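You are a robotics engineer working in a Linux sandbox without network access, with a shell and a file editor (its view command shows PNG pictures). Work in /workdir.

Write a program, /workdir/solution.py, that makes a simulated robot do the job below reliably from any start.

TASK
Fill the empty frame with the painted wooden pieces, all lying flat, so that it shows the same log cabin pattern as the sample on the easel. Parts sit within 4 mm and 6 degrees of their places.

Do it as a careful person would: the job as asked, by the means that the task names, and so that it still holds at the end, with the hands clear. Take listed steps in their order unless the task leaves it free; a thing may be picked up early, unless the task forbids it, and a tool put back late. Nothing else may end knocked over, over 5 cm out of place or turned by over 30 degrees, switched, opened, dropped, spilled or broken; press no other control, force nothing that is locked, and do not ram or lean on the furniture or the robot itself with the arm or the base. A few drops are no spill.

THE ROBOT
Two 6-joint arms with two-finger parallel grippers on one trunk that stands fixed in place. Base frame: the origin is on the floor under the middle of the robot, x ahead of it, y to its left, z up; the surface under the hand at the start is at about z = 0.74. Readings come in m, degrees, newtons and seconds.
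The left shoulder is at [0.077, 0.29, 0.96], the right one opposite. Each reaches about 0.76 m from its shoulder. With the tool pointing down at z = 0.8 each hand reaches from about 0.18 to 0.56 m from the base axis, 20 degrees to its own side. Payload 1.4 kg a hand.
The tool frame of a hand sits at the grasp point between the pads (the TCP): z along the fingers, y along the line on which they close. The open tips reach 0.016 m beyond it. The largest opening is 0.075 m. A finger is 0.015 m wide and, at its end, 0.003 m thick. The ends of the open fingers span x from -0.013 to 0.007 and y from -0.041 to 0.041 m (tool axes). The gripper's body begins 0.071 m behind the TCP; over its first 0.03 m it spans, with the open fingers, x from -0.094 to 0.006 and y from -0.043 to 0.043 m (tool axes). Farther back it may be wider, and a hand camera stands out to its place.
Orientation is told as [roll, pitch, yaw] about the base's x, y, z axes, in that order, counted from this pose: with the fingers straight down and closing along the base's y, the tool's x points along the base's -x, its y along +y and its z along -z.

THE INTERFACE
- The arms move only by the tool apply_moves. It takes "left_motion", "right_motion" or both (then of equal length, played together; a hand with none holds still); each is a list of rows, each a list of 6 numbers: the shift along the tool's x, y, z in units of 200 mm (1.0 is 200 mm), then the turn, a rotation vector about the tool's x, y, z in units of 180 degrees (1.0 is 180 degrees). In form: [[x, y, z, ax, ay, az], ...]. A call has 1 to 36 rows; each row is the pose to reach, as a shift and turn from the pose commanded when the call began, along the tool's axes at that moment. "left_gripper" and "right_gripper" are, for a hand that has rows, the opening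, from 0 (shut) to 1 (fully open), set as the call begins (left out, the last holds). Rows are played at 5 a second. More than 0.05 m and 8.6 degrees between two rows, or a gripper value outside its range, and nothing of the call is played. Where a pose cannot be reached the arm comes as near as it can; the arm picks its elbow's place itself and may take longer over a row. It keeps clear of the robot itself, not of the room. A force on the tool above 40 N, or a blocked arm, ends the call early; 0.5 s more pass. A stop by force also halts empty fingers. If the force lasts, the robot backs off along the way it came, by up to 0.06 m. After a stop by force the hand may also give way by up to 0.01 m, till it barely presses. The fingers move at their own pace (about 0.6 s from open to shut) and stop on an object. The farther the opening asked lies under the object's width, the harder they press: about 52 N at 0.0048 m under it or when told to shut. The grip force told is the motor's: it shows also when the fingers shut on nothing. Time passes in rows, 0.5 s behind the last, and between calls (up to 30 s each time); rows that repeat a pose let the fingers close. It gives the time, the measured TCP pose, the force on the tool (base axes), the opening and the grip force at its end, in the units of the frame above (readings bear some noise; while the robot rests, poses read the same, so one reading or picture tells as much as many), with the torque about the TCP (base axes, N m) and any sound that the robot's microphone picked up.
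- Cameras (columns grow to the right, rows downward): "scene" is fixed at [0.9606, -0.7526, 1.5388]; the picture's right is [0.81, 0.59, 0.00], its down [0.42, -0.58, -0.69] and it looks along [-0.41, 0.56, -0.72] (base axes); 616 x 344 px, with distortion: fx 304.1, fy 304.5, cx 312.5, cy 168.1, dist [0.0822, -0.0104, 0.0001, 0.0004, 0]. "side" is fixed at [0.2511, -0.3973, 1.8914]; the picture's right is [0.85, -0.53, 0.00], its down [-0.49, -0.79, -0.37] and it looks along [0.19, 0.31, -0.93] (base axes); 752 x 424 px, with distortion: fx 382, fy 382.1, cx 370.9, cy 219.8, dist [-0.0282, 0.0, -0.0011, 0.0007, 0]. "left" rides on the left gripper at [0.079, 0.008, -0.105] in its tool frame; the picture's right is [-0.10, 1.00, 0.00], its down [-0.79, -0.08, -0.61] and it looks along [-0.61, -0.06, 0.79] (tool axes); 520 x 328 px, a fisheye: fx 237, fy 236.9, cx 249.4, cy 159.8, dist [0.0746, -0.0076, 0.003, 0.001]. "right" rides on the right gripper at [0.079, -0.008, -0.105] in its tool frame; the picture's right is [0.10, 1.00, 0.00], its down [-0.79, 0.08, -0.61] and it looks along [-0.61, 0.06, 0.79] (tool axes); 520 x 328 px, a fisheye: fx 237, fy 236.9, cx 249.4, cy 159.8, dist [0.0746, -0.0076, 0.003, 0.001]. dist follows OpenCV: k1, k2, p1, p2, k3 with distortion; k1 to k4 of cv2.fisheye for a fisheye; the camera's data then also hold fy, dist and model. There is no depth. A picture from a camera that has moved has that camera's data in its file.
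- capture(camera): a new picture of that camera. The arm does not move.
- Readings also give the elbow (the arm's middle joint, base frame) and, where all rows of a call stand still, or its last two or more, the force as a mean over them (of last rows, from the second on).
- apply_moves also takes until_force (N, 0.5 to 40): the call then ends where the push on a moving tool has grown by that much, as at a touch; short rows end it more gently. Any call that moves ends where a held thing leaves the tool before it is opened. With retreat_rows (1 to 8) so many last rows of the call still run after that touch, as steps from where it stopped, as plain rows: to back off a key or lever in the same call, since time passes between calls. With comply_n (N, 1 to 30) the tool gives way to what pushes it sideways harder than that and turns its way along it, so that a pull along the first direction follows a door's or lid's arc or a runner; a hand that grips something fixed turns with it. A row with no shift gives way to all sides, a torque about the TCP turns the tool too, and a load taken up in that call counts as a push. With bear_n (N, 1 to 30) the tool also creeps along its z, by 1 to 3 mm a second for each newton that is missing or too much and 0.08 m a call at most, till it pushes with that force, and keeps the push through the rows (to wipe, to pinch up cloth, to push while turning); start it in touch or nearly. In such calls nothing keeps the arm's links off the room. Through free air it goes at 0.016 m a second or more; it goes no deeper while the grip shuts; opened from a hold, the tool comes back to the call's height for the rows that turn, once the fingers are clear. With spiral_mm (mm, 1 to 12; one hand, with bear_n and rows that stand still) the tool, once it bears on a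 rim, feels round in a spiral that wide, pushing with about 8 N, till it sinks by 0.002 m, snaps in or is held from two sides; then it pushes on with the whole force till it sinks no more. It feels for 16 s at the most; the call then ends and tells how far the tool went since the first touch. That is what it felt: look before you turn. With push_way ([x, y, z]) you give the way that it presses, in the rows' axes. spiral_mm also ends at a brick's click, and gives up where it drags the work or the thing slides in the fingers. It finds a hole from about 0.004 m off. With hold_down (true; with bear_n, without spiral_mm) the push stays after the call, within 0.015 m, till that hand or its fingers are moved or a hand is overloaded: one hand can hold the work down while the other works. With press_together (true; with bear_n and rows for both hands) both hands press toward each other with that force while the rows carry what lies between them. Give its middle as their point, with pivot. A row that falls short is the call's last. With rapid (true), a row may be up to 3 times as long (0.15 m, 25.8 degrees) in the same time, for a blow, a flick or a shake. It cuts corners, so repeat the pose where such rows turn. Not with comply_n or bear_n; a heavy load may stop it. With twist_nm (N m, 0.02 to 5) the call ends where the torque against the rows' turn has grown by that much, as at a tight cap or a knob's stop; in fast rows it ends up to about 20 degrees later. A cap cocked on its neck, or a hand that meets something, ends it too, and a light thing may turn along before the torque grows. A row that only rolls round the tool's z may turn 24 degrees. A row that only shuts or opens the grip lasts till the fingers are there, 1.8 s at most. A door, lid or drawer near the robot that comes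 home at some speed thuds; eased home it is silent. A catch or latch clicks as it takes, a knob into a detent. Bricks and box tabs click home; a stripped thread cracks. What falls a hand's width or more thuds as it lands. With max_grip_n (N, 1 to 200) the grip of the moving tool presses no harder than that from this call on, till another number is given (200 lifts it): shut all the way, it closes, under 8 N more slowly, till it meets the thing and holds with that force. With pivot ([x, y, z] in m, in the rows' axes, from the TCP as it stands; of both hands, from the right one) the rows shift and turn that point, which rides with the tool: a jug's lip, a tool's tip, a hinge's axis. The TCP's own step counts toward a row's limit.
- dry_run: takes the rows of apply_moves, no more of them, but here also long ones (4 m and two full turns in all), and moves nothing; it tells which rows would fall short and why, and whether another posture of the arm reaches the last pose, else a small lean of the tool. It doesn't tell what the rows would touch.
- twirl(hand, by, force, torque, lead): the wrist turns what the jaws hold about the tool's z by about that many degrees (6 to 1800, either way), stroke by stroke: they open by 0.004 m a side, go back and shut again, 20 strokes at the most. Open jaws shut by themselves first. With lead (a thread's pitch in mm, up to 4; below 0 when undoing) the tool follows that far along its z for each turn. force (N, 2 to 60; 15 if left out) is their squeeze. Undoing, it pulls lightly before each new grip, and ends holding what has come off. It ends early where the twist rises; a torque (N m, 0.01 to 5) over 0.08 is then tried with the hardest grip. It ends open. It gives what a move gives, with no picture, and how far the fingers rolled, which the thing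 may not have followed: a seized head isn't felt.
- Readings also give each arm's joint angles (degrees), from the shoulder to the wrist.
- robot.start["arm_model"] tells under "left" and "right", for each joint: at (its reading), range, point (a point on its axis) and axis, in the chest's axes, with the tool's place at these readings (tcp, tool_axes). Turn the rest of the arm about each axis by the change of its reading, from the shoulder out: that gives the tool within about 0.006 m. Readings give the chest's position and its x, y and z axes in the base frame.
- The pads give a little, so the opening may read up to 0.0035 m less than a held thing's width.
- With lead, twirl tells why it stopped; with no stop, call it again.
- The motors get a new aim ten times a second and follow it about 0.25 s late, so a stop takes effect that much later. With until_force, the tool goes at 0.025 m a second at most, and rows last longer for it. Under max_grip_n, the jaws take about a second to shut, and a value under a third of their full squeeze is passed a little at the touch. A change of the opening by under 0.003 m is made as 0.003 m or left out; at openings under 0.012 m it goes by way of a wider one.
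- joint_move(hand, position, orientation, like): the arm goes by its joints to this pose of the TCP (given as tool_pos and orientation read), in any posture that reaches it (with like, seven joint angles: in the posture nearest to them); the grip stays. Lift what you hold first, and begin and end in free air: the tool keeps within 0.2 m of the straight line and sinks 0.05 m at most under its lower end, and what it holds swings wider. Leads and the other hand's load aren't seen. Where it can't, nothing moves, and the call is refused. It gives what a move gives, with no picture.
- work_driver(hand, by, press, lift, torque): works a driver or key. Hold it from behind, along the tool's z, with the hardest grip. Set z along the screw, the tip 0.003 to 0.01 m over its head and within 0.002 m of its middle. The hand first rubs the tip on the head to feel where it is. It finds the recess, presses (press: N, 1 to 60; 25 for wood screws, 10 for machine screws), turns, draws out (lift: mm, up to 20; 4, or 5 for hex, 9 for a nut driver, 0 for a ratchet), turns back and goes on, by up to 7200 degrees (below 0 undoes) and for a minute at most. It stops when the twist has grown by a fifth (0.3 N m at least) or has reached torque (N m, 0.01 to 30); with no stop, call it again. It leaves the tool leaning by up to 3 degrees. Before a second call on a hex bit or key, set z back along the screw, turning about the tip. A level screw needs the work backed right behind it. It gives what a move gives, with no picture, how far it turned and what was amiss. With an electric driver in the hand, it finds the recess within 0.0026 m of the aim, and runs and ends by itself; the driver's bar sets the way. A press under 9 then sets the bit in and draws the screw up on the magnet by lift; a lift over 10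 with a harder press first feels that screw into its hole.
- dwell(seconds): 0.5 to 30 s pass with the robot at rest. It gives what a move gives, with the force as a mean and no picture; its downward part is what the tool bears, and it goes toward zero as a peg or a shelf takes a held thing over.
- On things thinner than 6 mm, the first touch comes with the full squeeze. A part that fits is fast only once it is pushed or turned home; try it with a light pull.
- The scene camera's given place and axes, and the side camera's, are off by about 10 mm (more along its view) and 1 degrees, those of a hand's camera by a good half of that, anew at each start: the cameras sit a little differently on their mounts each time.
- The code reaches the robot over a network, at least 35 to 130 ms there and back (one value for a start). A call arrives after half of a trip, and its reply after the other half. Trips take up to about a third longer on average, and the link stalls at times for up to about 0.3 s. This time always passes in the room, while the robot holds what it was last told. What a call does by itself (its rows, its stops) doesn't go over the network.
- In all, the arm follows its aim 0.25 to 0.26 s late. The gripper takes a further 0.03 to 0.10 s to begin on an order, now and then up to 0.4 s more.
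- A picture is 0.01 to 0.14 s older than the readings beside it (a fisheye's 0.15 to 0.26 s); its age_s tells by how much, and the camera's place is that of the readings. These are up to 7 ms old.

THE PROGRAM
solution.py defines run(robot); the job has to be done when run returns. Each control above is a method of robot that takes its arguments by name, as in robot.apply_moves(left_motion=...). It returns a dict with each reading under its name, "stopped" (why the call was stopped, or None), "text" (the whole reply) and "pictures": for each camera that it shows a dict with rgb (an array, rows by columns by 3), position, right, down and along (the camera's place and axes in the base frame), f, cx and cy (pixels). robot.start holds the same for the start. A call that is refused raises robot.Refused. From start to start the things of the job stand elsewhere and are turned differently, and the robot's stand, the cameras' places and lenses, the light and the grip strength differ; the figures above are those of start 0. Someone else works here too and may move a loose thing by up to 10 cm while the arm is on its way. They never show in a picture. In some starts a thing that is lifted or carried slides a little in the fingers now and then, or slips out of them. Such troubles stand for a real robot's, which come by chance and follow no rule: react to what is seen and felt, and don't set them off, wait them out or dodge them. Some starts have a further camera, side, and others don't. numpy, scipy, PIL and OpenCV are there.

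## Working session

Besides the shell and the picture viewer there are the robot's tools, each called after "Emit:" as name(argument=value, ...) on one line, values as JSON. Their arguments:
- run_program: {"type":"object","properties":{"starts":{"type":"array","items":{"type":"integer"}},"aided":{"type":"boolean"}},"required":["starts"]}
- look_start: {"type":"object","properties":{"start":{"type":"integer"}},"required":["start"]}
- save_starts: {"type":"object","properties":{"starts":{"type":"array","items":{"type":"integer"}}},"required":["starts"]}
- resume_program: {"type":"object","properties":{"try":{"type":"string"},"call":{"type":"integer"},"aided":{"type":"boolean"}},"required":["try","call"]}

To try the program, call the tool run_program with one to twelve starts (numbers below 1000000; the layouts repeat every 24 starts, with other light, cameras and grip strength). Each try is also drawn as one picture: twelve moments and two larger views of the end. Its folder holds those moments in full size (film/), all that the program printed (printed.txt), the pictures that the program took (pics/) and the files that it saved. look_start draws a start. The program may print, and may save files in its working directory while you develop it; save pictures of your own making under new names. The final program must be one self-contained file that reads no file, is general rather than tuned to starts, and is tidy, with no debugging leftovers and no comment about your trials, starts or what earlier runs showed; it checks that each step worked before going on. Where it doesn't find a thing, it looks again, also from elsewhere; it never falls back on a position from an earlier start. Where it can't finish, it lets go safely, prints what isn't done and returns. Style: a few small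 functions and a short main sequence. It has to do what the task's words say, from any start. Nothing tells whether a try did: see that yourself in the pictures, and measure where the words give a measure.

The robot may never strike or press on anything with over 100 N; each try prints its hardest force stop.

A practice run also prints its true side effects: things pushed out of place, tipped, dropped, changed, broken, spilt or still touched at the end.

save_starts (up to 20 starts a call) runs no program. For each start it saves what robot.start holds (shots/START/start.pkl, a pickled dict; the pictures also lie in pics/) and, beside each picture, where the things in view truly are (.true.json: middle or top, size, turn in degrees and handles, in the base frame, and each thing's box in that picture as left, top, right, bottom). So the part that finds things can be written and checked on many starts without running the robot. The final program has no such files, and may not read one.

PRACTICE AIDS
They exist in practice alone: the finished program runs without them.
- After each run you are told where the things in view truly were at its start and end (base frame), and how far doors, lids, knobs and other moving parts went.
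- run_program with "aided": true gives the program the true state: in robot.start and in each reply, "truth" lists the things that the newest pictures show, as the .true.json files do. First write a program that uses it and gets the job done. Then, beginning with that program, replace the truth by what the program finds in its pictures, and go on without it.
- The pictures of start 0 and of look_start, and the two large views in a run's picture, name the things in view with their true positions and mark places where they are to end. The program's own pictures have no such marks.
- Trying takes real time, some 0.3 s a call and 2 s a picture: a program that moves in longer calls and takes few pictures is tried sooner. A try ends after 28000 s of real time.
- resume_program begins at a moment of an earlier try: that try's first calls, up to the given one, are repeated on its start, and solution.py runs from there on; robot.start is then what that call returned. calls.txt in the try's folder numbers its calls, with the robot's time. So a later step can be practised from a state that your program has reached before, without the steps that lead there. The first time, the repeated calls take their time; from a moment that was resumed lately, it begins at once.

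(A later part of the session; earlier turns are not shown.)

```bash
cd /workdir && ls && wc -l src/*.py && cat build.sh dev_tail.py ev.sh
```

```text
D.pkl
S.pkl
all_truth.txt
ba.pkl
blind.py
build.sh
cal0.py
cal1.py
cal2.py
cal3.py
cal4.py
cal_005_start0_right.pkl
cal_005_start24_right.pkl
cal_005_start48_right.pkl
cal_006_start0_left.pkl
cal_006_start0_right.pkl
cal_006_start24_left.pkl
cal_006_start24_right.pkl
dev_tail.py
dv.py
easel.py
easels.pkl
ev.sh
fr1.py
fr2.py
kin.py
layouts.pkl
lib_truth.py
m.py
mock.py
off.py
pics
q1.py
q2.py
reach.py
rp.py
runs
rv.py
shots
solution.py
src
src_old1
start0
surv.py
t1.py
t2.py
t3.py
t4.py
t5.py
t6.py
t7.py
teal.py
tri.py
tri2.py
v
vis0.py
  111 src/a_base.py
   97 src/b_things.py
  113 src/c_view.py
  129 src/d_arm.py
  260 src/e_world.py
  207 src/f_survey.py
  202 src/g_plan.py
  317 src/h_act.py
 1436 total
#!/bin/bash
cd /workdir; cat src/[a-y]_*.py > solution.py; [ "$1" = final ] || cat dev_tail.py $1 >> solution.py; python -c "import ast;ast.parse(open('solution.py').read())"


# ---- development hooks
import pickle, os, traceback
np.set_printoptions(precision=1, suppress=True, linewidth=200)
os.makedirs("dbg", exist_ok=True)
_N = {"look": 0, "calls": 0}
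_LOG = open("log.txt", "w", buffering=1)
def say(*a): print(f"[c{_N['calls']} l{_N['look']}]", *a, file=_LOG)
def _snap(w):
    name = lambda p: None if p is None else "frame" if p is w.frame else p.side
    return dict(state=w.state.copy(), cov=w.cov.astype(np.float32), b=[(name(b.parent), b.known, getattr(b, "play", None)) for b in w.bodies],
                arms=[(a.q.copy(), a.q_seen.copy(), a.opening, a.balance, a.friction.copy(), a.sag.copy(), a.aim) for a in w.arms])
_absorb = World.absorb
def _absorb2(w, view):
    if not getattr(w, "live", False): return _absorb(w, view)
    _N["look"] += 1; before = _snap(w); t = time.process_time(); r = _absorb(w, view)
    pickle.dump(dict(before=before, after=_snap(w), side=view.arm.side, q=view.q, opening=view.opening, png=cv2.imencode(".png", view.rgb)[1], lens=(view.focal, view.centre, view.lens),
                     seen=[b.seen for b in w.bodies], fit=[b.fit for b in w.bodies]), open(f"dbg/{_N['look']:03d}.pkl", "wb"))
    h = held_by(w, view.arm); f = w.state[w.frame.index]
    say("  look", view.arm.side[0], "%.2fs" % (time.process_time() - t), "frame", w.frame.seen * 1, "%.2f" % w.frame.fit, f[:2] / MM, "%.1f" % (f[5] / DEG),
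        *(("held", h.seen * 1, "%.2f" % h.fit, w.state[h.index[:3]] / MM, w.state[h.index[3:]] / DEG) if h else ()))
    return r
World.absorb = _absorb2
_make_map = make_map
def make_map(w, views):
    _make_map(w, views); w.live = True
    pickle.dump(dict(sample=w.sample, table=w.table.astype(np.float16), mounts=[a.given_mount for a in w.arms], snap=_snap(w),
                     views=[(v.arm.side, v.q, v.opening, cv2.imencode(".png", v.rgb)[1], (v.focal, v.centre, v.lens)) for v in views]), open("dbg/map.pkl", "wb"))
    say("map: missing", [str(p) for p in w.bodies[1:] if not p.known])
_glide = Arm.glide
def _glide2(a, pose, *k, **kw):
    p0 = a.tool()[1]; _N["target"] = a.joints(*pose), kw.get("free", True); r = _glide(a, pose, *k, **kw); R, p = a.tool(); _N["target"] = None
    say("    glide", (pose[1] - p0) / MM, "miss", (p - pose[1]) / MM, Rotation.from_matrix(R @ pose[0].T).as_rotvec() / DEG, "dq", np.round((a.q - a.joints(*pose)) / DEG, 2).tolist(), "" if r else "STOPPED")
    return r
Arm.glide = _glide2
_play = Arm.play; _G = open("glides.pkl", "wb")
def _play2(a, aims, *k):
    q0, a0 = a.q.copy(), a.aim.copy(); r = _play(a, aims, *k); t = _N.get("target")
    pickle.dump((a.side, q0, a0, np.array(aims), a.q.copy(), t, a.opening, r), _G); _G.flush(); return r
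Arm.play = _play2
def _trace(name):
    f = globals()[name]
    def g(w, *a, **k):
        if name == "find" and a[0].known: return True
        ps = [x for x in a if isinstance(x, Body)]; ar = [x.side for x in a if isinstance(x, Arm)]
        say(name, *ar, *map(str, ps), *(["tilt %.0f roll %.0f along %.0f" % (np.arcsin(a[2][0][0, 2]) / DEG, np.arcsin(a[2][0][1, 2]) / DEG, a[2][1][0] / MM)] if name == "pick" else ["short %.0f" % (a[3] / MM)] if name == "seat" else []))
        r = f(w, *a, **k)
        say(" ->", name, r, *(("gaps", (gaps_of(w, ps[0])[0] / MM).ravel(), "roll %.1f fit %.2f" % (w.state[ps[0].index[3]] / DEG, ps[0].fit)) if ps and ps[0].parent is w.frame else ()))
        return r
    globals()[name] = g
for _n in TRACE if "TRACE" in globals() else ("pick", "rest", "seat", "nudge", "lay", "drag", "find", "inspect"):
    if _n in globals(): _trace(_n)
class _Counted:
    def __init__(s, r): s._r = r
    def __getattr__(s, n):
        f = getattr(s._r, n)
        if n in ("start", "Refused"): return f
        def g(**k):
            _N["calls"] += 1; r = f(**k); _N["t"] = r.get("time_s", _N.get("t"))
            if r.get("stopped"): say("STOP", r["stopped"])
            if n == "apply_moves" and any(x.endswith("gripper") and k[x] == 0 for x in k): say("    shut", [r[h + "_gripper_width"] for h in ("left", "right")])
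            return r
        return g
_run = run
def run(robot):
    try: _run(_Counted(robot))
    except Exception: say(traceback.format_exc()); print(traceback.format_exc()[-600:])
    say("end t", _N.get("t"), "cpu %.0f" % time.process_time())
#!/bin/bash
# compact event log
python3 - "$@" <<'P'
import sys,re
def short(t):
    v=[float(x) for x in re.findall(r'-?\d+\.\d*',t[t.index('gaps'):])]
    if max(v[0],v[1],v[3],v[4])<2.2 and min(v[:5])>-2 and abs(v[2])+abs(v[5])<.5: return '.'
    return '[%.0f,%.0f;%.0f,%.0f'%(v[0],v[3],v[1],v[4])+(' z%.0f,%.0f r%.0f'%(-v[2],-v[5],v[6]) if abs(v[2])+abs(v[5])>.5 else '')+']'+('f%.1f'%v[7] if v[7]<.6 else '')
for run in sys.argv[1:]:
    out=[]; cur=''
    for l in open(f'/workdir/runs/{run}/log.txt'):
        m=re.match(r'\[c(\d+) l(\d+)\] (.*)',l)
        if not m: continue
        t=m[3].replace(' piece of ','').replace(' mm',''); t=re.sub(r'\s+',' ',t) if not t.startswith('  ') else t
        if t.startswith('lay'): out.append(cur); cur=f'l{m[2]} {t[4:]}:'
        elif t.startswith('pick'): a=t.split(); cur+=f' P{a[1][0]}({a[4]},{a[6]},{a[8]})'+('' if a[2] in cur else a[2])
        elif t.startswith(' -> pick'): cur+='' if 'True' in t else '!'
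        elif t.startswith('rest'): cur+=' R'
        elif t.startswith('seat'): cur+=' S'+(t.split()[-1] if t.split()[-1]!='0' else '')
        elif t.startswith(('nudge','drag','find','inspect')): cur+=f' {t.split()[0]}@{m[2]}'
        elif t.startswith((' -> seat',' -> nudge',' -> inspect')): cur+=short(t) if 'gaps' in t else '?'
        elif t.startswith(' -> lay'): cur+='' if 'True' in t else ' FAIL'
        elif t.startswith(('STOP','map','end','Trace','note')): cur+=' {'+t[:90]+'}'
    print(run,' | '.join(re.sub(r'^(l\d+ \w\w\w)[a-z]*',r'\1',x) for x in [*out,cur] if not re.fullmatch(r'l\d+ \w+: P.\([^)]*\)( R P.\([^)]*\))? S\.',x)))
P
```

```bash
cd /workdir && cat src/a_*.py src/b_*.py src/c_*.py
```

```text
"""Lay the painted pieces into the frame as a log cabin pattern.

The hand cameras calibrate the arms and keep track of the frame and the pieces.
The frame is filled from its far left corner: each piece is held by its upper
half, slid against its neighbours, let go, checked and corrected if need be.
"""
import time

import cv2
import numpy as np
from scipy.optimize import linear_sum_assignment
from scipy.spatial.transform import Rotation

MM, DEG = 0.001, np.pi / 180
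X, Y, Z = np.eye(3)

# ---------------------------------------------------------------- geometry

DOWN = np.diag([-1.0, 1.0, -1.0])
UPPER_ARM, FOREARM, ELBOW_BEND, WRIST, SHOULDER = 0.264, 0.2522, 0.24016, 0.0744, 0.02
WRIST_TO_TCP = np.array([0.044, 0.0, 0.1659])
JOINT_LOW = np.array([-100, -80, 32, -84, -84, -114]) * DEG
JOINT_HIGH = np.array([100, 114, 150, 84, 84, 114]) * DEG


def rot(axis, angle):
    """Rotation matrices about one coordinate axis."""
    angle = np.asarray(angle, float)
    i, j = (axis + 1) % 3, (axis + 2) % 3
    R = np.zeros(angle.shape + (3, 3))
    R[..., axis, axis] = 1
    R[..., i, i] = R[..., j, j] = np.cos(angle)
    R[..., j, i] = np.sin(angle)
    R[..., i, j] = -R[..., j, i]
    return R


def euler(angles):
    return rot(2, angles[..., 2]) @ rot(1, angles[..., 1]) @ rot(0, angles[..., 0])


def angles_of(R):
    return Rotation.from_matrix(R).as_euler("xyz")


def apply(R, v):
    return np.einsum("...ij,...j->...i", R, v)


def unapply(R, v):
    return np.einsum("...ji,...j->...i", R, v)


def chain(*poses):
    """Compose poses, each a pair of axes and position told in the axes of the one before."""
    R, p = poses[0]
    for turn, shift in poses[1:]:
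        R, p = R @ turn, p + apply(R, shift)
    return R, p


def invert(pose):
    return np.swapaxes(pose[0], -1, -2), -unapply(*pose)


def shifted(pose, shift):
    return pose[0], pose[1] + shift


def norm(v):
    return np.sqrt((v * v).sum(-1))


def wrap(angle, period=2 * np.pi):
    return (angle + period / 2) % period - period / 2


def grid(*axes):
    """All combinations of the given values, one to a row."""
    return np.stack(np.meshgrid(*axes, indexing="ij"), -1).reshape(-1, len(axes)).astype(float)


def forward(q):
    """Tool pose of an ideal arm, seen from its base."""
    upper = q[..., 1]
    fore = upper + q[..., 2] - ELBOW_BEND
    pitch = upper + q[..., 2] + q[..., 3]
    out = SHOULDER + UPPER_ARM * np.sin(upper) + FOREARM * np.sin(fore) + WRIST * np.sin(pitch)
    up = UPPER_ARM * np.cos(upper) + FOREARM * np.cos(fore) + WRIST * np.cos(pitch)
    R = rot(2, q[..., 0]) @ rot(1, pitch) @ rot(0, q[..., 4]) @ rot(2, q[..., 5])
    wrist = np.stack([out * np.cos(q[..., 0]), out * np.sin(q[..., 0]), up], -1)
    return R, wrist + R @ WRIST_TO_TCP


def inverse(R, p, straightest=1.0):
    """Joint angles of an ideal arm; out of reach, its elbow is as straight as allowed."""
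    wrist = p - R @ WRIST_TO_TCP
    swing = np.arctan2(wrist[..., 1], wrist[..., 0])
    M = rot(2, -swing) @ R
    pitch = np.arctan2(M[..., 0, 2], M[..., 2, 2]) % (2 * np.pi)
    out = norm(wrist[..., :2]) - SHOULDER - WRIST * np.sin(pitch)
    up = wrist[..., 2] - WRIST * np.cos(pitch)
    cosine = (out**2 + up**2 - UPPER_ARM**2 - FOREARM**2) / (2 * UPPER_ARM * FOREARM)
    bend = np.arccos(np.clip(cosine, -1, straightest))
    upper = np.arctan2(out, up) - np.arctan2(FOREARM * np.sin(bend), UPPER_ARM + FOREARM * np.cos(bend))
    elbow = bend + ELBOW_BEND
    lean = -np.arcsin(np.clip(M[..., 1, 2], -1, 1))
    roll = np.arctan2(M[..., 1, 0], M[..., 1, 1])
    return np.stack([swing, upper, elbow, pitch - upper - elbow, lean, roll], -1)


# ---------------------------------------------------------------- the things

TABLE = 0.74
STRIP = 18 * MM
FRAME_OUT, FRAME_IN, FRAME_HEIGHT, FRAME_FLOOR = 103 * MM, 91 * MM, 14 * MM, 6 * MM
FLOOR = FRAME_FLOOR - FRAME_HEIGHT / 2
COLOURS = ["red", "white", "green", "yellow", "blue", "pink", "purple", "cream", "teal"]
RED, WHITE, CREAM, DARK, OTHER, HIDDEN = 0, 1, 7, 9, 10, 11
SIGNS = grid(*[[-1, 1]] * 3)


def face_edges(half, offset=0.0):
    """Samples along the edges of a box: point, along, outward, face normal, (share, room, 0)."""
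    rows = []
    for face, side, along in [(0, 1, 2), (0, 2, 1), (1, 0, 2), (1, 2, 0), (2, 0, 1), (2, 1, 0)]:
        count = max(3, round(half[along] / (4.5 * MM)))
        for up, out in grid([-1, 1], [-1, 1]):
            normal, outward, tangent = up * np.eye(3)[face], out * np.eye(3)[side], np.eye(3)[along]
            for step in (2 * np.arange(count) + 1) / count - 1:
                point = offset + (normal + outward + step * tangent) * half
                rows.append([point, tangent, outward, normal, [count**-0.5, min(half[side], 6 * MM), 0]])
    return np.array(rows)


class Body:
    """A rigid thing whose pose is tracked in the room, in the frame or in a hand."""

    def __init__(self, colour, size, slot=None):
        self.colour, self.half, self.slot = colour, np.array(size) / 2, slot
        self.paint = WHITE if colour == CREAM else colour
        self.parent, self.known, self.seen, self.play, self.fit, self.shown = None, False, False, None, 0.0, 0.0
        self.flips = rot(2, np.arange(0, 360, 90 if size[0] == size[1] else 180) * DEG)
        self.boxes = [(np.zeros(3), self.half)]
        self.edges = face_edges(self.half)

    def __str__(self):
        return f"{COLOURS[self.colour]} piece of {2 * self.half[0] / MM:.0f} mm"


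def make_frame():
    frame = Body(DARK, [2 * FRAME_OUT, 2 * FRAME_OUT, FRAME_HEIGHT])
    middle, thick = (FRAME_OUT + FRAME_IN) / 2, (FRAME_OUT - FRAME_IN) / 2
    frame.boxes = [(side * middle * axis, frame.half - (FRAME_OUT - thick) * axis)
                   for axis in (X, Y) for side in (-1, 1)]
    inner = face_edges(np.array([FRAME_IN, FRAME_IN, FRAME_HEIGHT / 2]))
    inner = inner[inner[:, 3, 2] > 0]
    inner[:, 2] *= -1
    frame.edges = np.concatenate([frame.edges, inner])
    return frame


def make_pieces():
    """The log cabin: strips wind clockwise round the square; x is the sample's top, y its left."""
    pieces = [Body(RED, [2 * STRIP, 2 * STRIP, STRIP], (np.zeros(2), 0))]
    low, high = np.full(2, -STRIP), np.full(2, STRIP)
    for n in range(16):
        across, side = [(0, 1), (1, -1), (0, -1), (1, 1)][n % 4]
        centre, rim = (low + high) / 2, high if side > 0 else low
        centre[across] = rim[across] + side * STRIP / 2
        pieces.append(Body(1 + n // 2, [(high - low)[1 - across], STRIP, STRIP], (centre, 1 - across)))
        rim[across] += side * STRIP
    return pieces


def slot_half(piece):
    return piece.half[[piece.slot[1], 1 - piece.slot[1]]]


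# Sections of a finger from its tip up: z, x of its back and front, y of its inner and outer face.
FINGER = np.array([[16, -5, 4, 0, 3], [8, -13, 7, 0, 4], [-11, -31, 7, 0, 7], [-52, -68, 7, 2, 22], [-66, -75, 7, 3, 24]]) * MM
PALM = np.array([-43, 0, -100]) * MM, np.array([52, 50, 36]) * MM
CAMERA_BOX = np.array([84, 0, -112]) * MM, np.array([24, 30, 22]) * MM


def finger_sections(opening):
    """Corners of both fingers in tool axes, by finger, section and corner."""
    return np.array([[[[x, side * (opening / 2 + y), z] for x in (back, front) for y in (inner, outer)]
                      for z, back, front, inner, outer in FINGER] for side in (-1, 1)])


def wireframe(corners, steps):
    """Points on all lines between the given corners."""
    share = np.linspace(0, 1, steps)[:, None, None]
    first, second = np.triu_indices(len(corners), 1)
    return (corners[first] * share + corners[second] * (1 - share)).reshape(-1, 3)


def finger_points(opening):
    return np.concatenate([np.linspace(finger[n], finger[n + 1], steps, endpoint=False).reshape(-1, 3)
                           for finger in finger_sections(opening) for n, steps in enumerate((2, 4, 4))])


def body_points():
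    lattice = grid(*[np.linspace(-1, 1, 4)] * 3)
    return np.concatenate([centre + lattice[abs(lattice).max(1) == 1] * half for centre, half in (PALM, CAMERA_BOX)])


# ---------------------------------------------------------------- pictures

HUES = {"red": (-12, 10), "green": (84, 156), "teal": (164, 204), "blue": (208, 242),
        "purple": (248, 290), "pink": (292, 346), "yellow": (40, 72)}


class View:
    """One fisheye picture from a hand, with the arm's readings at that moment."""

    def __init__(self, picture, arm):
        self.arm, self.q, self.opening = arm, arm.joints_in(picture), arm.opening
        self.rgb = np.ascontiguousarray(picture["rgb"], np.uint8)
        self.size = np.array(self.rgb.shape[1::-1])
        self.focal = np.array([picture["f"], picture["fy"]])
        self.centre = np.array([picture["cx"], picture["cy"]])
        self.lens = np.r_[picture["dist"][::-1], 1]
        self.labels = None

    def pixels(self, points):
        """Where points given in camera axes appear."""
        off_axis = norm(points[..., :2]) + 1e-12
        angle = np.minimum(np.arctan2(off_axis, points[..., 2]), 1.5)
        scale = angle * np.polyval(self.lens, angle**2) / off_axis
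        return points[..., :2] * scale[..., None] * self.focal + self.centre

    def project(self, points):
        R, p = self.arm.camera(self.q)
        return self.pixels((points - p) @ R)

    def on_plane(self, pixels, height, error=None):
        """Where the rays through these pixels meet a level plane."""
        flat = (pixels - self.centre) / self.focal
        angle = radius = norm(flat) + 1e-12
        for _ in range(5):
            angle = radius / np.polyval(self.lens, angle**2)
        R, p = self.arm.camera(self.q, error)
        rays = np.c_[flat * (np.sin(angle) / radius)[:, None], np.cos(angle)] @ np.swapaxes(R, -1, -2)
        return p[..., None, :] + rays * (height - p[..., None, 2:]) / np.minimum(rays[..., 2:], -1e-3)

    def label(self, margin=3):
        """Sort the pixels by paint; those covered by the hand count as hidden."""
        smooth = cv2.GaussianBlur(self.rgb.astype(np.float32), (0, 0), 0.7)
        hue, saturation, value = cv2.split(cv2.cvtColor(smooth * self.arm.balance, cv2.COLOR_RGB2HSV))
        tone = {name: (hue - low) % 360 < high - low for name, (low, high) in HUES.items()}
        tone["white"] = tone["cream"] = (value > 0.8) & (saturation < np.where(tone["yellow"], 0.3, 0.1))
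        tone["pink"] &= (saturation > 0.12) & (saturation < 0.62) & (value > 0.6)
        for name, least in (("red", 0.65), ("yellow", 0.4), ("green", 0.3), ("teal", 0.38), ("blue", 0.45), ("purple", 0.35)):
            tone[name] &= (saturation > least) & (value > 0.12)
        dark = (value < 0.7) & ((hue < 22) | (hue > 180) | (saturation < 0.3))
        self.labels = np.select([tone[name] for name in COLOURS] + [dark], list(range(10)), OTHER).astype(np.uint8)
        R, p = self.arm.mount()
        parts = [finger[i:i + 2].reshape(-1, 3) for finger in finger_sections(self.opening) for i in range(4)]
        for corners in parts + [PALM[0] + SIGNS * PALM[1]]:
            hull = cv2.convexHull(self.pixels((wireframe(corners, 7) - p) @ R).round().astype(np.int32))
            cv2.fillConvexPoly(self.labels, hull, HIDDEN)
            cv2.polylines(self.labels, [hull], True, HIDDEN, 2 * margin)
        rows, columns = np.indices(self.labels.shape)
        self.labels[np.hypot(columns - self.centre[0], rows - self.centre[1]) > 1.16 * self.focal[0]] = HIDDEN
        self.labels[:2] = self.labels[-2:] = self.labels[:, :2] = self.labels[:, -2:] = HIDDEN

    def at(self, pixels, image=None):
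        index = np.clip(pixels + 0.5, 0, self.size - 1).astype(int)
        return (self.labels if image is None else image)[index[..., 1], index[..., 0]]

    def patches(self, paint, labels=None):
        """The pixels of every patch of this paint that is wholly in sight."""
        near_hidden = cv2.dilate(np.uint8(self.labels == HIDDEN), np.ones((3, 3))) > 0
        count, patches, stats, _ = cv2.connectedComponentsWithStats(np.uint8((self.labels if labels is None else labels) == paint))
        return [np.argwhere(patches == n)[:, ::-1] for n in range(1, count)
                if stats[n, 4] > 80 and not near_hidden[patches == n].any()]

    def find_edges(self, pixels, inner, normal, reach):
        """Search across each expected edge for the step that leaves the face's colour."""
        image, taps = self.rgb.astype(np.float32), np.array([[-1], [0], [1]])
        tangent = (normal[:, ::-1] * [1, -1])[:, None, None]

        def sample(centres):
            spots = (centres[:, :, None] + taps * tangent).reshape(len(pixels), -1, 2).astype(np.float32)
            return cv2.remap(image, spots, None, cv2.INTER_LINEAR).reshape(len(pixels), -1, 3, 3).mean(2)

        steps = np.arange(-reach - 2, reach + 2.1, 0.5)
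        profile = sample(pixels[:, None] + steps[:, None] * normal[:, None])
        slope = norm(profile[:, 5:-3] - profile[:, 3:-5])
        jump = norm(profile[:, 7:-1] - profile[:, 1:-7])
        foreign = norm(profile[:, 1:-7] - sample(inner[:, None]))
        score = (slope * np.exp(-(foreign / (0.5 * jump + 5)) ** 2))[:, 1:-1]
        score *= (slope[:, 1:-1] >= slope[:, 2:]) & (slope[:, 1:-1] >= slope[:, :-2])
        best, rows = score.argmax(1), np.arange(len(pixels))
        before, peak, after = (slope[rows, best + k] for k in range(3))
        shift = steps[best + 5] + 0.25 * np.clip((before - after) / (before - 2 * peak + after - 1e-6), -1, 1)
        return pixels + shift[:, None] * normal, score[rows, best]


def fingertip_pixels(views):
    """The open fingers are the part of the picture that never shows the table's colour."""
    warmth = [cv2.GaussianBlur(view.rgb[..., 0].astype(np.float32) - view.rgb[..., 2], (0, 0), 0.7) for view in views]
    warmth = np.percentile(warmth, 80, axis=0)
    grey = np.uint8(warmth < 0.4 * np.percentile(warmth[:100], 80))
    patches = cv2.connectedComponents(grey)[1]
    hand = np.argwhere(patches == patches[-15, patches.shape[1] // 2])[:, ::-1]
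    R, p = views[0].arm.mount()
    tips = []
    for expected in views[0].pixels((fingertips(views[0].opening) - p) @ R):
        finger = hand[abs(hand[:, 0] - expected[0]) < 55]
        top = finger[:, 1].min()
        tips.append([finger[finger[:, 1] <= top + 2, 0].mean(), top])
    return np.array(tips)


def fingertips(opening):
    return np.array([[FINGER[0, 2], side * (opening / 2 + 1.2 * MM), FINGER[0, 0]] for side in (-1, 1)])
```

```bash
cd /workdir && cat src/d_*.py src/e_*.py
```

```text
# ---------------------------------------------------------------- the arms

# What may be wrong with an arm's readings: lasting and passing joint offsets,
# shift and turn of its base, shift and turn of its camera.
ARM_DOUBT = np.r_[[3 * DEG] * 6, [0.1 * DEG] * 6, [8 * MM] * 3, [1 * DEG] * 3, [5 * MM] * 3, [0.7 * DEG] * 3]
WIDEST = 75 * MM


def camera_of(picture):
    axes = np.array([picture[key] for key in ("right", "down", "along")]).T
    return Rotation.from_matrix(axes).as_matrix(), np.array(picture["position"])


class Arm:
    """Moves one arm to true poses, allowing for its reading errors and joint friction."""

    def __init__(self, robot, side, error):
        self.robot, self.side, self.error = robot, side, error
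        self.mirror = 1 if side == "right" else -1
        self.base = np.array([0.06, -0.3 * self.mirror, 0.96])
        self.friction = np.array([0.3, 0.9, 0.52, 0.26, 0.46, 0.48]) * DEG
        self.sag = np.array([0.0, 0.1, 0.05, 0.0, 0.0, 0.0]) * DEG
        self.balance = np.ones(3, np.float32)
        self.read(robot.start)
        self.aim, self.q_seen, self.parked = None, self.q, True
        (R, p), (axes, place) = forward(self.q), camera_of(robot.start["pictures"][side])
        self.given_mount = R.T @ axes, R.T @ (place - self.base - p)

    def joints_in(self, picture):
        """The joint readings at the moment of a picture."""
        axes, place = camera_of(picture)
        R = axes @ self.given_mount[0].T
        return inverse(R, place - R @ self.given_mount[1] - self.base)

    def read(self, reply):
        R = euler(np.array(reply[self.side + "_orientation"]) * DEG) @ DOWN
        self.q = inverse(R, reply[self.side + "_tool_pos"] - self.base)
        self.opening = reply[self.side + "_gripper_width"]

    def tool(self, q=None, error=None):
        """True pose of the tool at these joint readings."""
        q, error = self.q if q is None else q, self.error if error is None else error
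        R, p = forward(q + error[..., :6] + error[..., 6:12])
        base_turn = euler(error[..., 15:18])
        return base_turn @ R, self.base + error[..., 12:15] + apply(base_turn, p)

    def mount(self, error=None):
        error = self.error if error is None else error
        return euler(error[..., 21:24]) @ self.given_mount[0], self.given_mount[1] + error[..., 18:21]

    def camera(self, q, error=None):
        (R, p), (turn, shift) = self.tool(q, error), self.mount(error)
        return R @ turn, p + apply(R, shift)

    def joints(self, R, p):
        """Joint readings at which the tool truly has this pose."""
        base_turn = euler(self.error[15:18])
        q = inverse(base_turn.T @ R, (p - self.base - self.error[12:15]) @ base_turn, np.cos(17 * DEG))
        return q - self.error[:6] - self.error[6:12]

    def leeway(self, R, p):
        """How far the joints are from their limits at these poses."""
        q = self.joints(R, p)
        q[..., 2] += min(self.error[2] + self.error[8], 0)
        return np.minimum(q - JOINT_LOW, JOINT_HIGH - q).min(-1)

    def station(self, bearing, radius, height, tilt, lean, turn):
        """Joint angles for a pose given from the arm's base, mirrored for the left arm."""
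        bearing, lean, turn = np.array([bearing, lean, turn]) * self.mirror * DEG
        R = rot(2, bearing) @ rot(1, -tilt * DEG) @ rot(0, lean) @ rot(2, turn) @ DOWN
        return inverse(R, rot(2, bearing) @ [radius, 0, height - self.base[2]])

    def jump(self, q):
        """Go by the joints through free air; this also fixes the commanded pose."""
        R, p = forward(q)
        self.read(self.robot.joint_move(hand=self.side, position=(p + self.base).tolist(),
                                        orientation=(angles_of(R @ DOWN) / DEG).tolist()))
        self.aim = q

    def play(self, aims, opening=None):
        """Command these joint angles in turn; tells whether the arm got through."""
        path = [self.aim]
        for aim in aims:
            R, p = forward(np.linspace(path[-1], aim, 11))
            turns = Rotation.from_matrix(R[:-1].transpose(0, 2, 1) @ R[1:]).magnitude()
            steps = 10 * max(norm(np.diff(p, axis=0)).max() / 0.046, turns.max() / (7.8 * DEG))
            path.extend(np.linspace(path[-1], aim, int(steps) + 2)[1:])
        grip = {} if opening is None else {self.side + "_gripper": float(np.clip(opening / WIDEST, 0, 1))}
        for first in range(1, len(path), 36):
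            part = np.array(path[first:first + 36])
            turn, shift = chain(invert(forward(self.aim)), forward(part))
            rows = np.c_[shift / 0.2, Rotation.from_matrix(turn).as_rotvec() / np.pi]
            reply = self.robot.apply_moves(**{self.side + "_motion": rows.tolist()}, **grip)
            self.read(reply)
            self.aim = part[-1]
            if reply["stopped"] or abs(self.q - self.aim).max() > 6 * DEG:
                self.jump(self.joints(*shifted(self.tool(), 0.015 * Z)))
                return False
        return True

    def glide(self, pose, opening=None, speed=0.08, within=None, free=True):
        """Move straight to a true pose, leading each joint by its friction; try again till within that distance."""
        for attempt in range(3 if within else 1):
            R, p = self.tool()
            if attempt and norm(pose[1] - p) < within:
                break
            turn = Rotation.from_matrix(R.T @ pose[0]).as_rotvec()
            count = 3 + int(5 * max(norm(pose[1] - p) / speed, norm(turn) / (20 * DEG)))
            share = np.sin(np.linspace(0, np.pi / 2, count + 1))[:, None]
            q = self.joints(R @ Rotation.from_rotvec(share * turn).as_matrix(), p + share * (pose[1] - p))
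            way = np.tanh(np.diff(q, axis=0) / np.diff(share, axis=0) / (0.1 * DEG))
            lead = self.friction * way - self.sag
            if attempt:
                lead += way * np.clip(np.sign(way) * (self.aim - self.q - lead), 0, 1.5 * DEG)
            if not self.play([*(q[1:] + lead), q[-1] + lead[-1]], opening):
                return False
            if free and not attempt:
                miss = np.clip(self.q - q[-1], -0.4 * DEG, 0.4 * DEG) * (abs(q[-1] - q[0]) > 0.5 * DEG)
                self.friction -= 0.08 * miss * way[-1]
                self.sag += 0.08 * miss
        return True

    def rise(self, height, opening=None):
        return self.glide(shifted(self.tool(), height * Z), opening, free=False)

    def grip(self, opening):
        self.play([self.q - self.sag] * 3, opening)


# ---------------------------------------------------------------- tracking

# How far a body may be from its estimate: x, y, z, roll, pitch and yaw.
LYING = np.array([4 * MM, 4 * MM, 0.1 * MM, 0.1 * DEG, 0.1 * DEG, 4 * DEG])
LOOSE = np.array([3 * MM, 3 * MM, 4 * MM, 8 * DEG, 4 * DEG, 3 * DEG])
HELD = np.array([3 * MM, 0.3 * MM, 1.5 * MM, 0.5 * DEG, 2 * DEG, 0.3 * DEG])
SWELL = 0.1


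def best_of(score, mean, spread, rng, count=120, rounds=4):
    """Maximise a score by drawing ever closer round the best guesses."""
    for _ in range(rounds):
        guesses = mean + spread * rng.normal(size=(count, len(mean)))
        guesses[0] = mean
        scores = score(guesses)
        best = guesses[np.argsort(-scores, kind="stable")[:8]]
        mean, spread = best[0], 0.3 * spread + 0.7 * best.std(0)
    return mean, scores.max()


class World:
    """Kalman filter over the arms' errors and the poses of the frame and the pieces."""

    def __init__(self, robot):
        self.robot, self.rng = robot, np.random.default_rng(0)
        self.frame, self.pieces = make_frame(), make_pieces()
        self.bodies = [self.frame] + self.pieces
        self.state = np.zeros(48 + 6 * len(self.bodies))
        self.cov = np.diag(np.r_[ARM_DOUBT, ARM_DOUBT, np.tile(LYING, len(self.bodies))] ** 2)
        self.arms = [Arm(robot, side, self.state[n:n + 24]) for side, n in (("right", 0), ("left", 24))]
        for n, arm in enumerate(self.arms):
            arm.index = 24 * n + np.arange(24)
        for n, body in enumerate(self.bodies):
            body.number, body.index = n, 48 + 6 * n + np.arange(6)
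        self.edges = np.concatenate([body.edges for body in self.bodies])
        self.owner = np.concatenate([[body.number] * len(body.edges) for body in self.bodies])
        self.easel, self.table, self.eye = [], None, Z

    def origin(self, parent, state=None):
        """The axes that a body's pose is told in."""
        state = self.state if state is None else state
        if parent is None:
            return np.eye(3), np.zeros(3)
        if parent is self.frame:
            return self.pose(parent, state)
        R, p = parent.tool(error=state[..., parent.index])
        return R @ DOWN, p

    def local(self, body, state=None):
        state = self.state if state is None else state
        return euler(state[..., body.index[3:]]), state[..., body.index[:3]]

    def pose(self, body, state=None):
        return chain(self.origin(body.parent, state), self.local(body, state))

    def put(self, body, pose, doubt, parent=None):
        """Start tracking a body afresh from this pose."""
        R, p = chain(invert(self.origin(parent)), pose)
        body.parent, body.known, body.play = parent, True, doubt
        self.state[body.index] = np.r_[p, angles_of(R)]
        self.cov[body.index] = self.cov[:, body.index] = 0
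        self.stir(body, doubt)

    def stir(self, body, doubt):
        self.cov[body.index, body.index] += doubt**2

    def lose(self, piece):
        """Forget where a piece is, but for a hint where to look."""
        self.put(piece, self.pose(piece), LOOSE)
        piece.known = False

    def flatten(self, piece):
        """Take a piece that is nearly flat on the table, or on the frame's floor, to be quite flat."""
        flat = np.array([(FLOOR if piece.parent else TABLE) + STRIP / 2, 0, 0])
        if abs(flat - self.state[piece.index[2:5]]) @ [1, *piece.half[1::-1]] < 3.5 * MM:
            jacobian = np.eye(len(self.state))[piece.index[2:5]]
            self.cov = self.correct(self.state.copy(), self.cov, jacobian, flat - jacobian @ self.state, LYING[2:5] ** -2)
            piece.play = LYING
        return piece.play is LYING

    def seated(self):
        return [piece for piece in self.pieces if piece.parent is self.frame]

    def boxes(self, without=()):
        """Axes, centre and half size of every box that the known things consist of."""
        return self.easel + [(R, p + R @ centre, half) for body in self.bodies if body.known and body not in without
                             for R, p in [self.pose(body)] for centre, half in body.boxes]

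    def clearance(self, points, margins=0.0, boxes=None):
        """For each set of points, its least distance from the boxes."""
        least = np.full(points.shape[:-2], 1.0)
        middle = points.mean(-2)
        span = norm(points - middle[..., None, :]).max(-1)
        for R, centre, half in boxes:
            near = norm(middle - centre) < span + norm(half) + 0.04
            gaps = abs((points[near] - centre) @ R) - half
            gaps = norm(np.maximum(gaps, 0)) + np.minimum(gaps.max(-1), 0)
            least[near] = np.minimum(least[near], (gaps - margins).min(-1))
        return least

    def covered(self, points, eye):
        """Which points lie behind something, seen from the eye."""
        R, centre, half = map(np.array, zip(*self.boxes()))
        start = unapply(R, eye - centre)
        way = np.einsum("bji,mj->mbi", R, points - eye) + 1e-12
        near, far = (-np.sign(way) * half - start) / way, (np.sign(way) * half - start) / way
        return ((near.max(-1) < np.minimum(far.min(-1), 1 - 1 * MM / norm(way))) & (far.min(-1) > 0)).any(1)

    def match(self, view, body, poses, labels):
        """How well each pose explains the paint in the picture."""
        eye_R, eye = view.arm.camera(view.q)
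        R, p = chain(self.origin(body.parent), (euler(poses[:, 3:]), poses[:, :3]))
        local_eye = unapply(R, eye - p)
        point, _, outward, normal, extra = body.edges[body.edges[:, 3, 2] > 0].transpose(1, 0, 2)
        side_shown = local_eye @ outward.T > (point * outward).sum(1)
        outside = point + 3 * MM * outward - 2 * body.half * normal * side_shown[..., None]
        inside, paint = point - 3 * MM * outward, np.full(len(point), body.paint)
        share = extra[:, 0] / extra[:, 0].sum()
        counts = share * ((point * outward).sum(1) > 0)
        if body is self.frame:
            for piece in self.seated():
                marks = chain(self.local(piece), (np.eye(3), (np.linspace(-0.8, 0.8, 6)[:, None] * X + Z) * piece.half))[1]
                inside, paint, share = np.r_[inside, marks], np.r_[paint, [piece.paint] * 6], np.r_[share, [0.02] * 6]
        within, beyond = (view.at(view.pixels((points - local_eye[:, None]) @ (R.transpose(0, 2, 1) @ eye_R)), labels)
                          for points in (inside, outside))
        shown = (within != HIDDEN) @ share
        return 2 * (within == paint) @ share - shown - (beyond == body.paint) @ counts

    def labels_without(self, view, pieces):
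        """The picture's labels with these pieces painted out."""
        labels = view.labels.copy()
        for piece in pieces:
            R, p = self.pose(piece)
            hull = cv2.convexHull(view.project(p + wireframe(SIGNS * piece.half, 7) @ R.T).round().astype(np.int32))
            cv2.fillConvexPoly(labels, hull, HIDDEN)
        return labels

    def guess(self, view, body, mean, spread):
        """The pose near this one that best explains the paint."""
        labels = self.labels_without(view, [piece for piece in self.pieces if piece is not body and piece.known
                                            and (piece.paint == body.paint or piece.parent is view.arm)])
        return best_of(lambda poses: self.match(view, body, poses, labels)
                       - 0.02 * norm((poses - mean) / spread), mean, spread, self.rng)

    def edge_pixels(self, view, states, rows, points):
        eye_R, eye = view.arm.camera(view.q, states[:, view.arm.index])
        pixels = np.zeros((len(states), len(rows), 2))
        for number in np.unique(self.owner[rows]):
            R, p = self.pose(self.bodies[number], states)
            mine = self.owner[rows] == number
            pixels[:, mine] = view.pixels((points[mine] @ R.transpose(0, 2, 1) + (p - eye)[:, None]) @ eye_R)
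        return pixels

    def edges_in_sight(self, view, bodies):
        """Edge samples of these bodies that the camera sees."""
        rows, eye = [np.zeros(0, int)], view.arm.camera(view.q)[1]
        for body in bodies:
            R, p = self.pose(body)
            point, _, outward, normal, extra = body.edges.transpose(1, 0, 2)
            rim, inner = p + point @ R.T, p + (point - outward * extra[:, 1:2]) @ R.T
            good = (((eye - rim) * (normal @ R.T)).sum(1) > 0) & (view.at(view.project(rim)) != HIDDEN)
            good &= view.at(view.project(inner)) != HIDDEN
            good[good] = ~self.covered(inner[good], eye) & ~self.covered(rim[good], eye)
            rows.append(np.flatnonzero(self.owner == body.number)[good])
        return np.concatenate(rows)

    def correct(self, prior, cov, jacobian, residual, weight):
        """One Gauss-Newton step of the filter; gives the covariance that results."""
        weighted = jacobian.T * weight
        cov = np.linalg.solve(np.eye(len(prior)) + cov @ (weighted @ jacobian), cov)
        self.state[:] = prior + cov @ (weighted @ (residual + jacobian @ (self.state - prior)))
        return (cov + cov.T) / 2

    def align(self, view, bodies, prior, cov, reaches):
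        """Fit the state to the edges in the picture; gives its covariance and notes how well each body fits."""
        rows, result = self.edges_in_sight(view, bodies), cov
        point, tangent, outward, _, extra = self.edges[rows].transpose(1, 0, 2)
        moves = np.zeros((37, len(prior)))
        moves[1 + np.arange(30), np.r_[view.arm.index, self.frame.index]] = 1e-6
        moves[31:, self.pieces[0].index[0]:] = 1e-6 * np.tile(np.eye(6), len(self.pieces))
        clear = agree = np.zeros(len(rows), bool)
        for reach in reaches if len(rows) else ():
            pixels = self.edge_pixels(view, self.state + moves, rows, point)
            inner, ahead = (self.edge_pixels(view, self.state[None], rows, points)[0]
                            for points in (point - outward * extra[:, 1:2], point + 1e-4 * tangent))
            normal = (ahead - pixels[0])[:, ::-1] * [1, -1]
            normal /= norm(normal)[:, None]
            room = ((pixels[0] - inner) * normal).sum(1)
            normal *= np.where(room < 0, -1, 1)[:, None]
            found, strength = view.find_edges(pixels[0], inner, normal, reach)
            slopes = ((pixels[1:] - pixels[0]) * normal).sum(2).T / 1e-6
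            jacobian = np.zeros((len(rows), len(prior)))
            jacobian[np.arange(len(rows))[:, None], 48 + 6 * self.owner[rows, None] + np.arange(6)] = slopes[:, 30:]
            jacobian[:, np.r_[view.arm.index, self.frame.index]] = slopes[:, :30]
            offset, start = ((found - pixels[0]) * normal).sum(1) + SWELL, self.state.copy()
            clear, residual = abs(room) > 1.8, offset
            for _ in range(2):
                weight = 3 * clear * extra[:, 0] * np.clip(strength / 20 - 0.1, 0, 1) / (1 + (residual / (0.3 * reach)) ** 2)
                result = self.correct(prior, cov, jacobian, residual, weight)
                residual = offset - jacobian @ (self.state - start)
            agree = np.clip(strength / 8 - 0.3, 0, 1) * (abs(residual) < 1)
        for body in bodies:
            share = extra[:, 0] * clear * (self.owner[rows] == body.number)
            body.shown, body.fit = share.sum(), share @ agree / (share.sum() + 1)
        return result

    def align_alone(self, view, bodies, reaches=(7, 5, 3, 2)):
        """Fit each of these bodies by itself, leaving all else as it is."""
        doubt = np.zeros(len(self.state))
        for body in bodies:
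            doubt[body.index] = body.play**2
        self.align(view, bodies, self.state.copy(), np.diag(doubt), reaches)

    def recover(self, view, body, mean, spread):
        """Try a pose found by the paint, and keep it if the edges bear it out better."""
        pose, fit, shown = self.state[body.index], body.fit, body.shown
        self.state[body.index], score = self.guess(view, body, mean, spread)
        if score > 0.3:
            self.align_alone(view, [body], (4, 3, 2))
        if score <= 0.3 or body.fit < fit + 0.08:
            self.state[body.index], body.fit, body.shown = pose, fit, shown

    def in_range(self, view, body):
        way = view.arm.camera(view.q)[1] - self.pose(body)[1]
        return body.known and norm(way) < 0.5 and way[2] > 0.35 * norm(way)

    def absorb(self, view):
        """Bring the filter up to date with one picture."""
        arm = view.arm
        passing, keep = arm.index[6:12], np.exp(-abs(view.q - arm.q_seen) / (15 * DEG))
        self.state[passing] *= keep
        self.cov[passing] *= keep[:, None]
        self.cov[:, passing] *= keep
        self.cov[passing, passing] += (1 - keep**2) * ARM_DOUBT[6:12] ** 2
        arm.q_seen, prior, self.eye = view.q, self.state.copy(), arm.camera(view.q)[1]
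        view.label()
        for body in self.bodies:
            body.shown = body.fit = 0.0
        for group in ([self.frame], self.pieces):
            group = [body for body in group if self.in_range(view, body)]
            self.align_alone(view, group)
            for body in group:
                if body.shown > 4 and body.fit < 0.65:
                    self.recover(view, body, prior[body.index], 2 * body.play)
        for body in self.bodies:
            body.seen = body.shown > 4 and body.fit > 0.45
            if not body.seen:
                self.state[body.index] = prior[body.index]
        seen = [body for body in self.bodies if body.seen]
        alone, fits = self.state.copy(), [body.fit for body in seen]
        cov = self.align(view, seen, prior, self.cov, (3, 3, 2))
        moved = [body for body, fit in zip(seen, fits) if body.fit < 0.7 * fit and fit > 0.65]
        if moved:
            for body in moved:
                self.stir(body, abs(alone - prior)[body.index] + 0.3 * body.play)
            self.state[:] = alone
            cov = self.align(view, seen, prior, self.cov, (3, 3, 2))
        self.cov = cov
```

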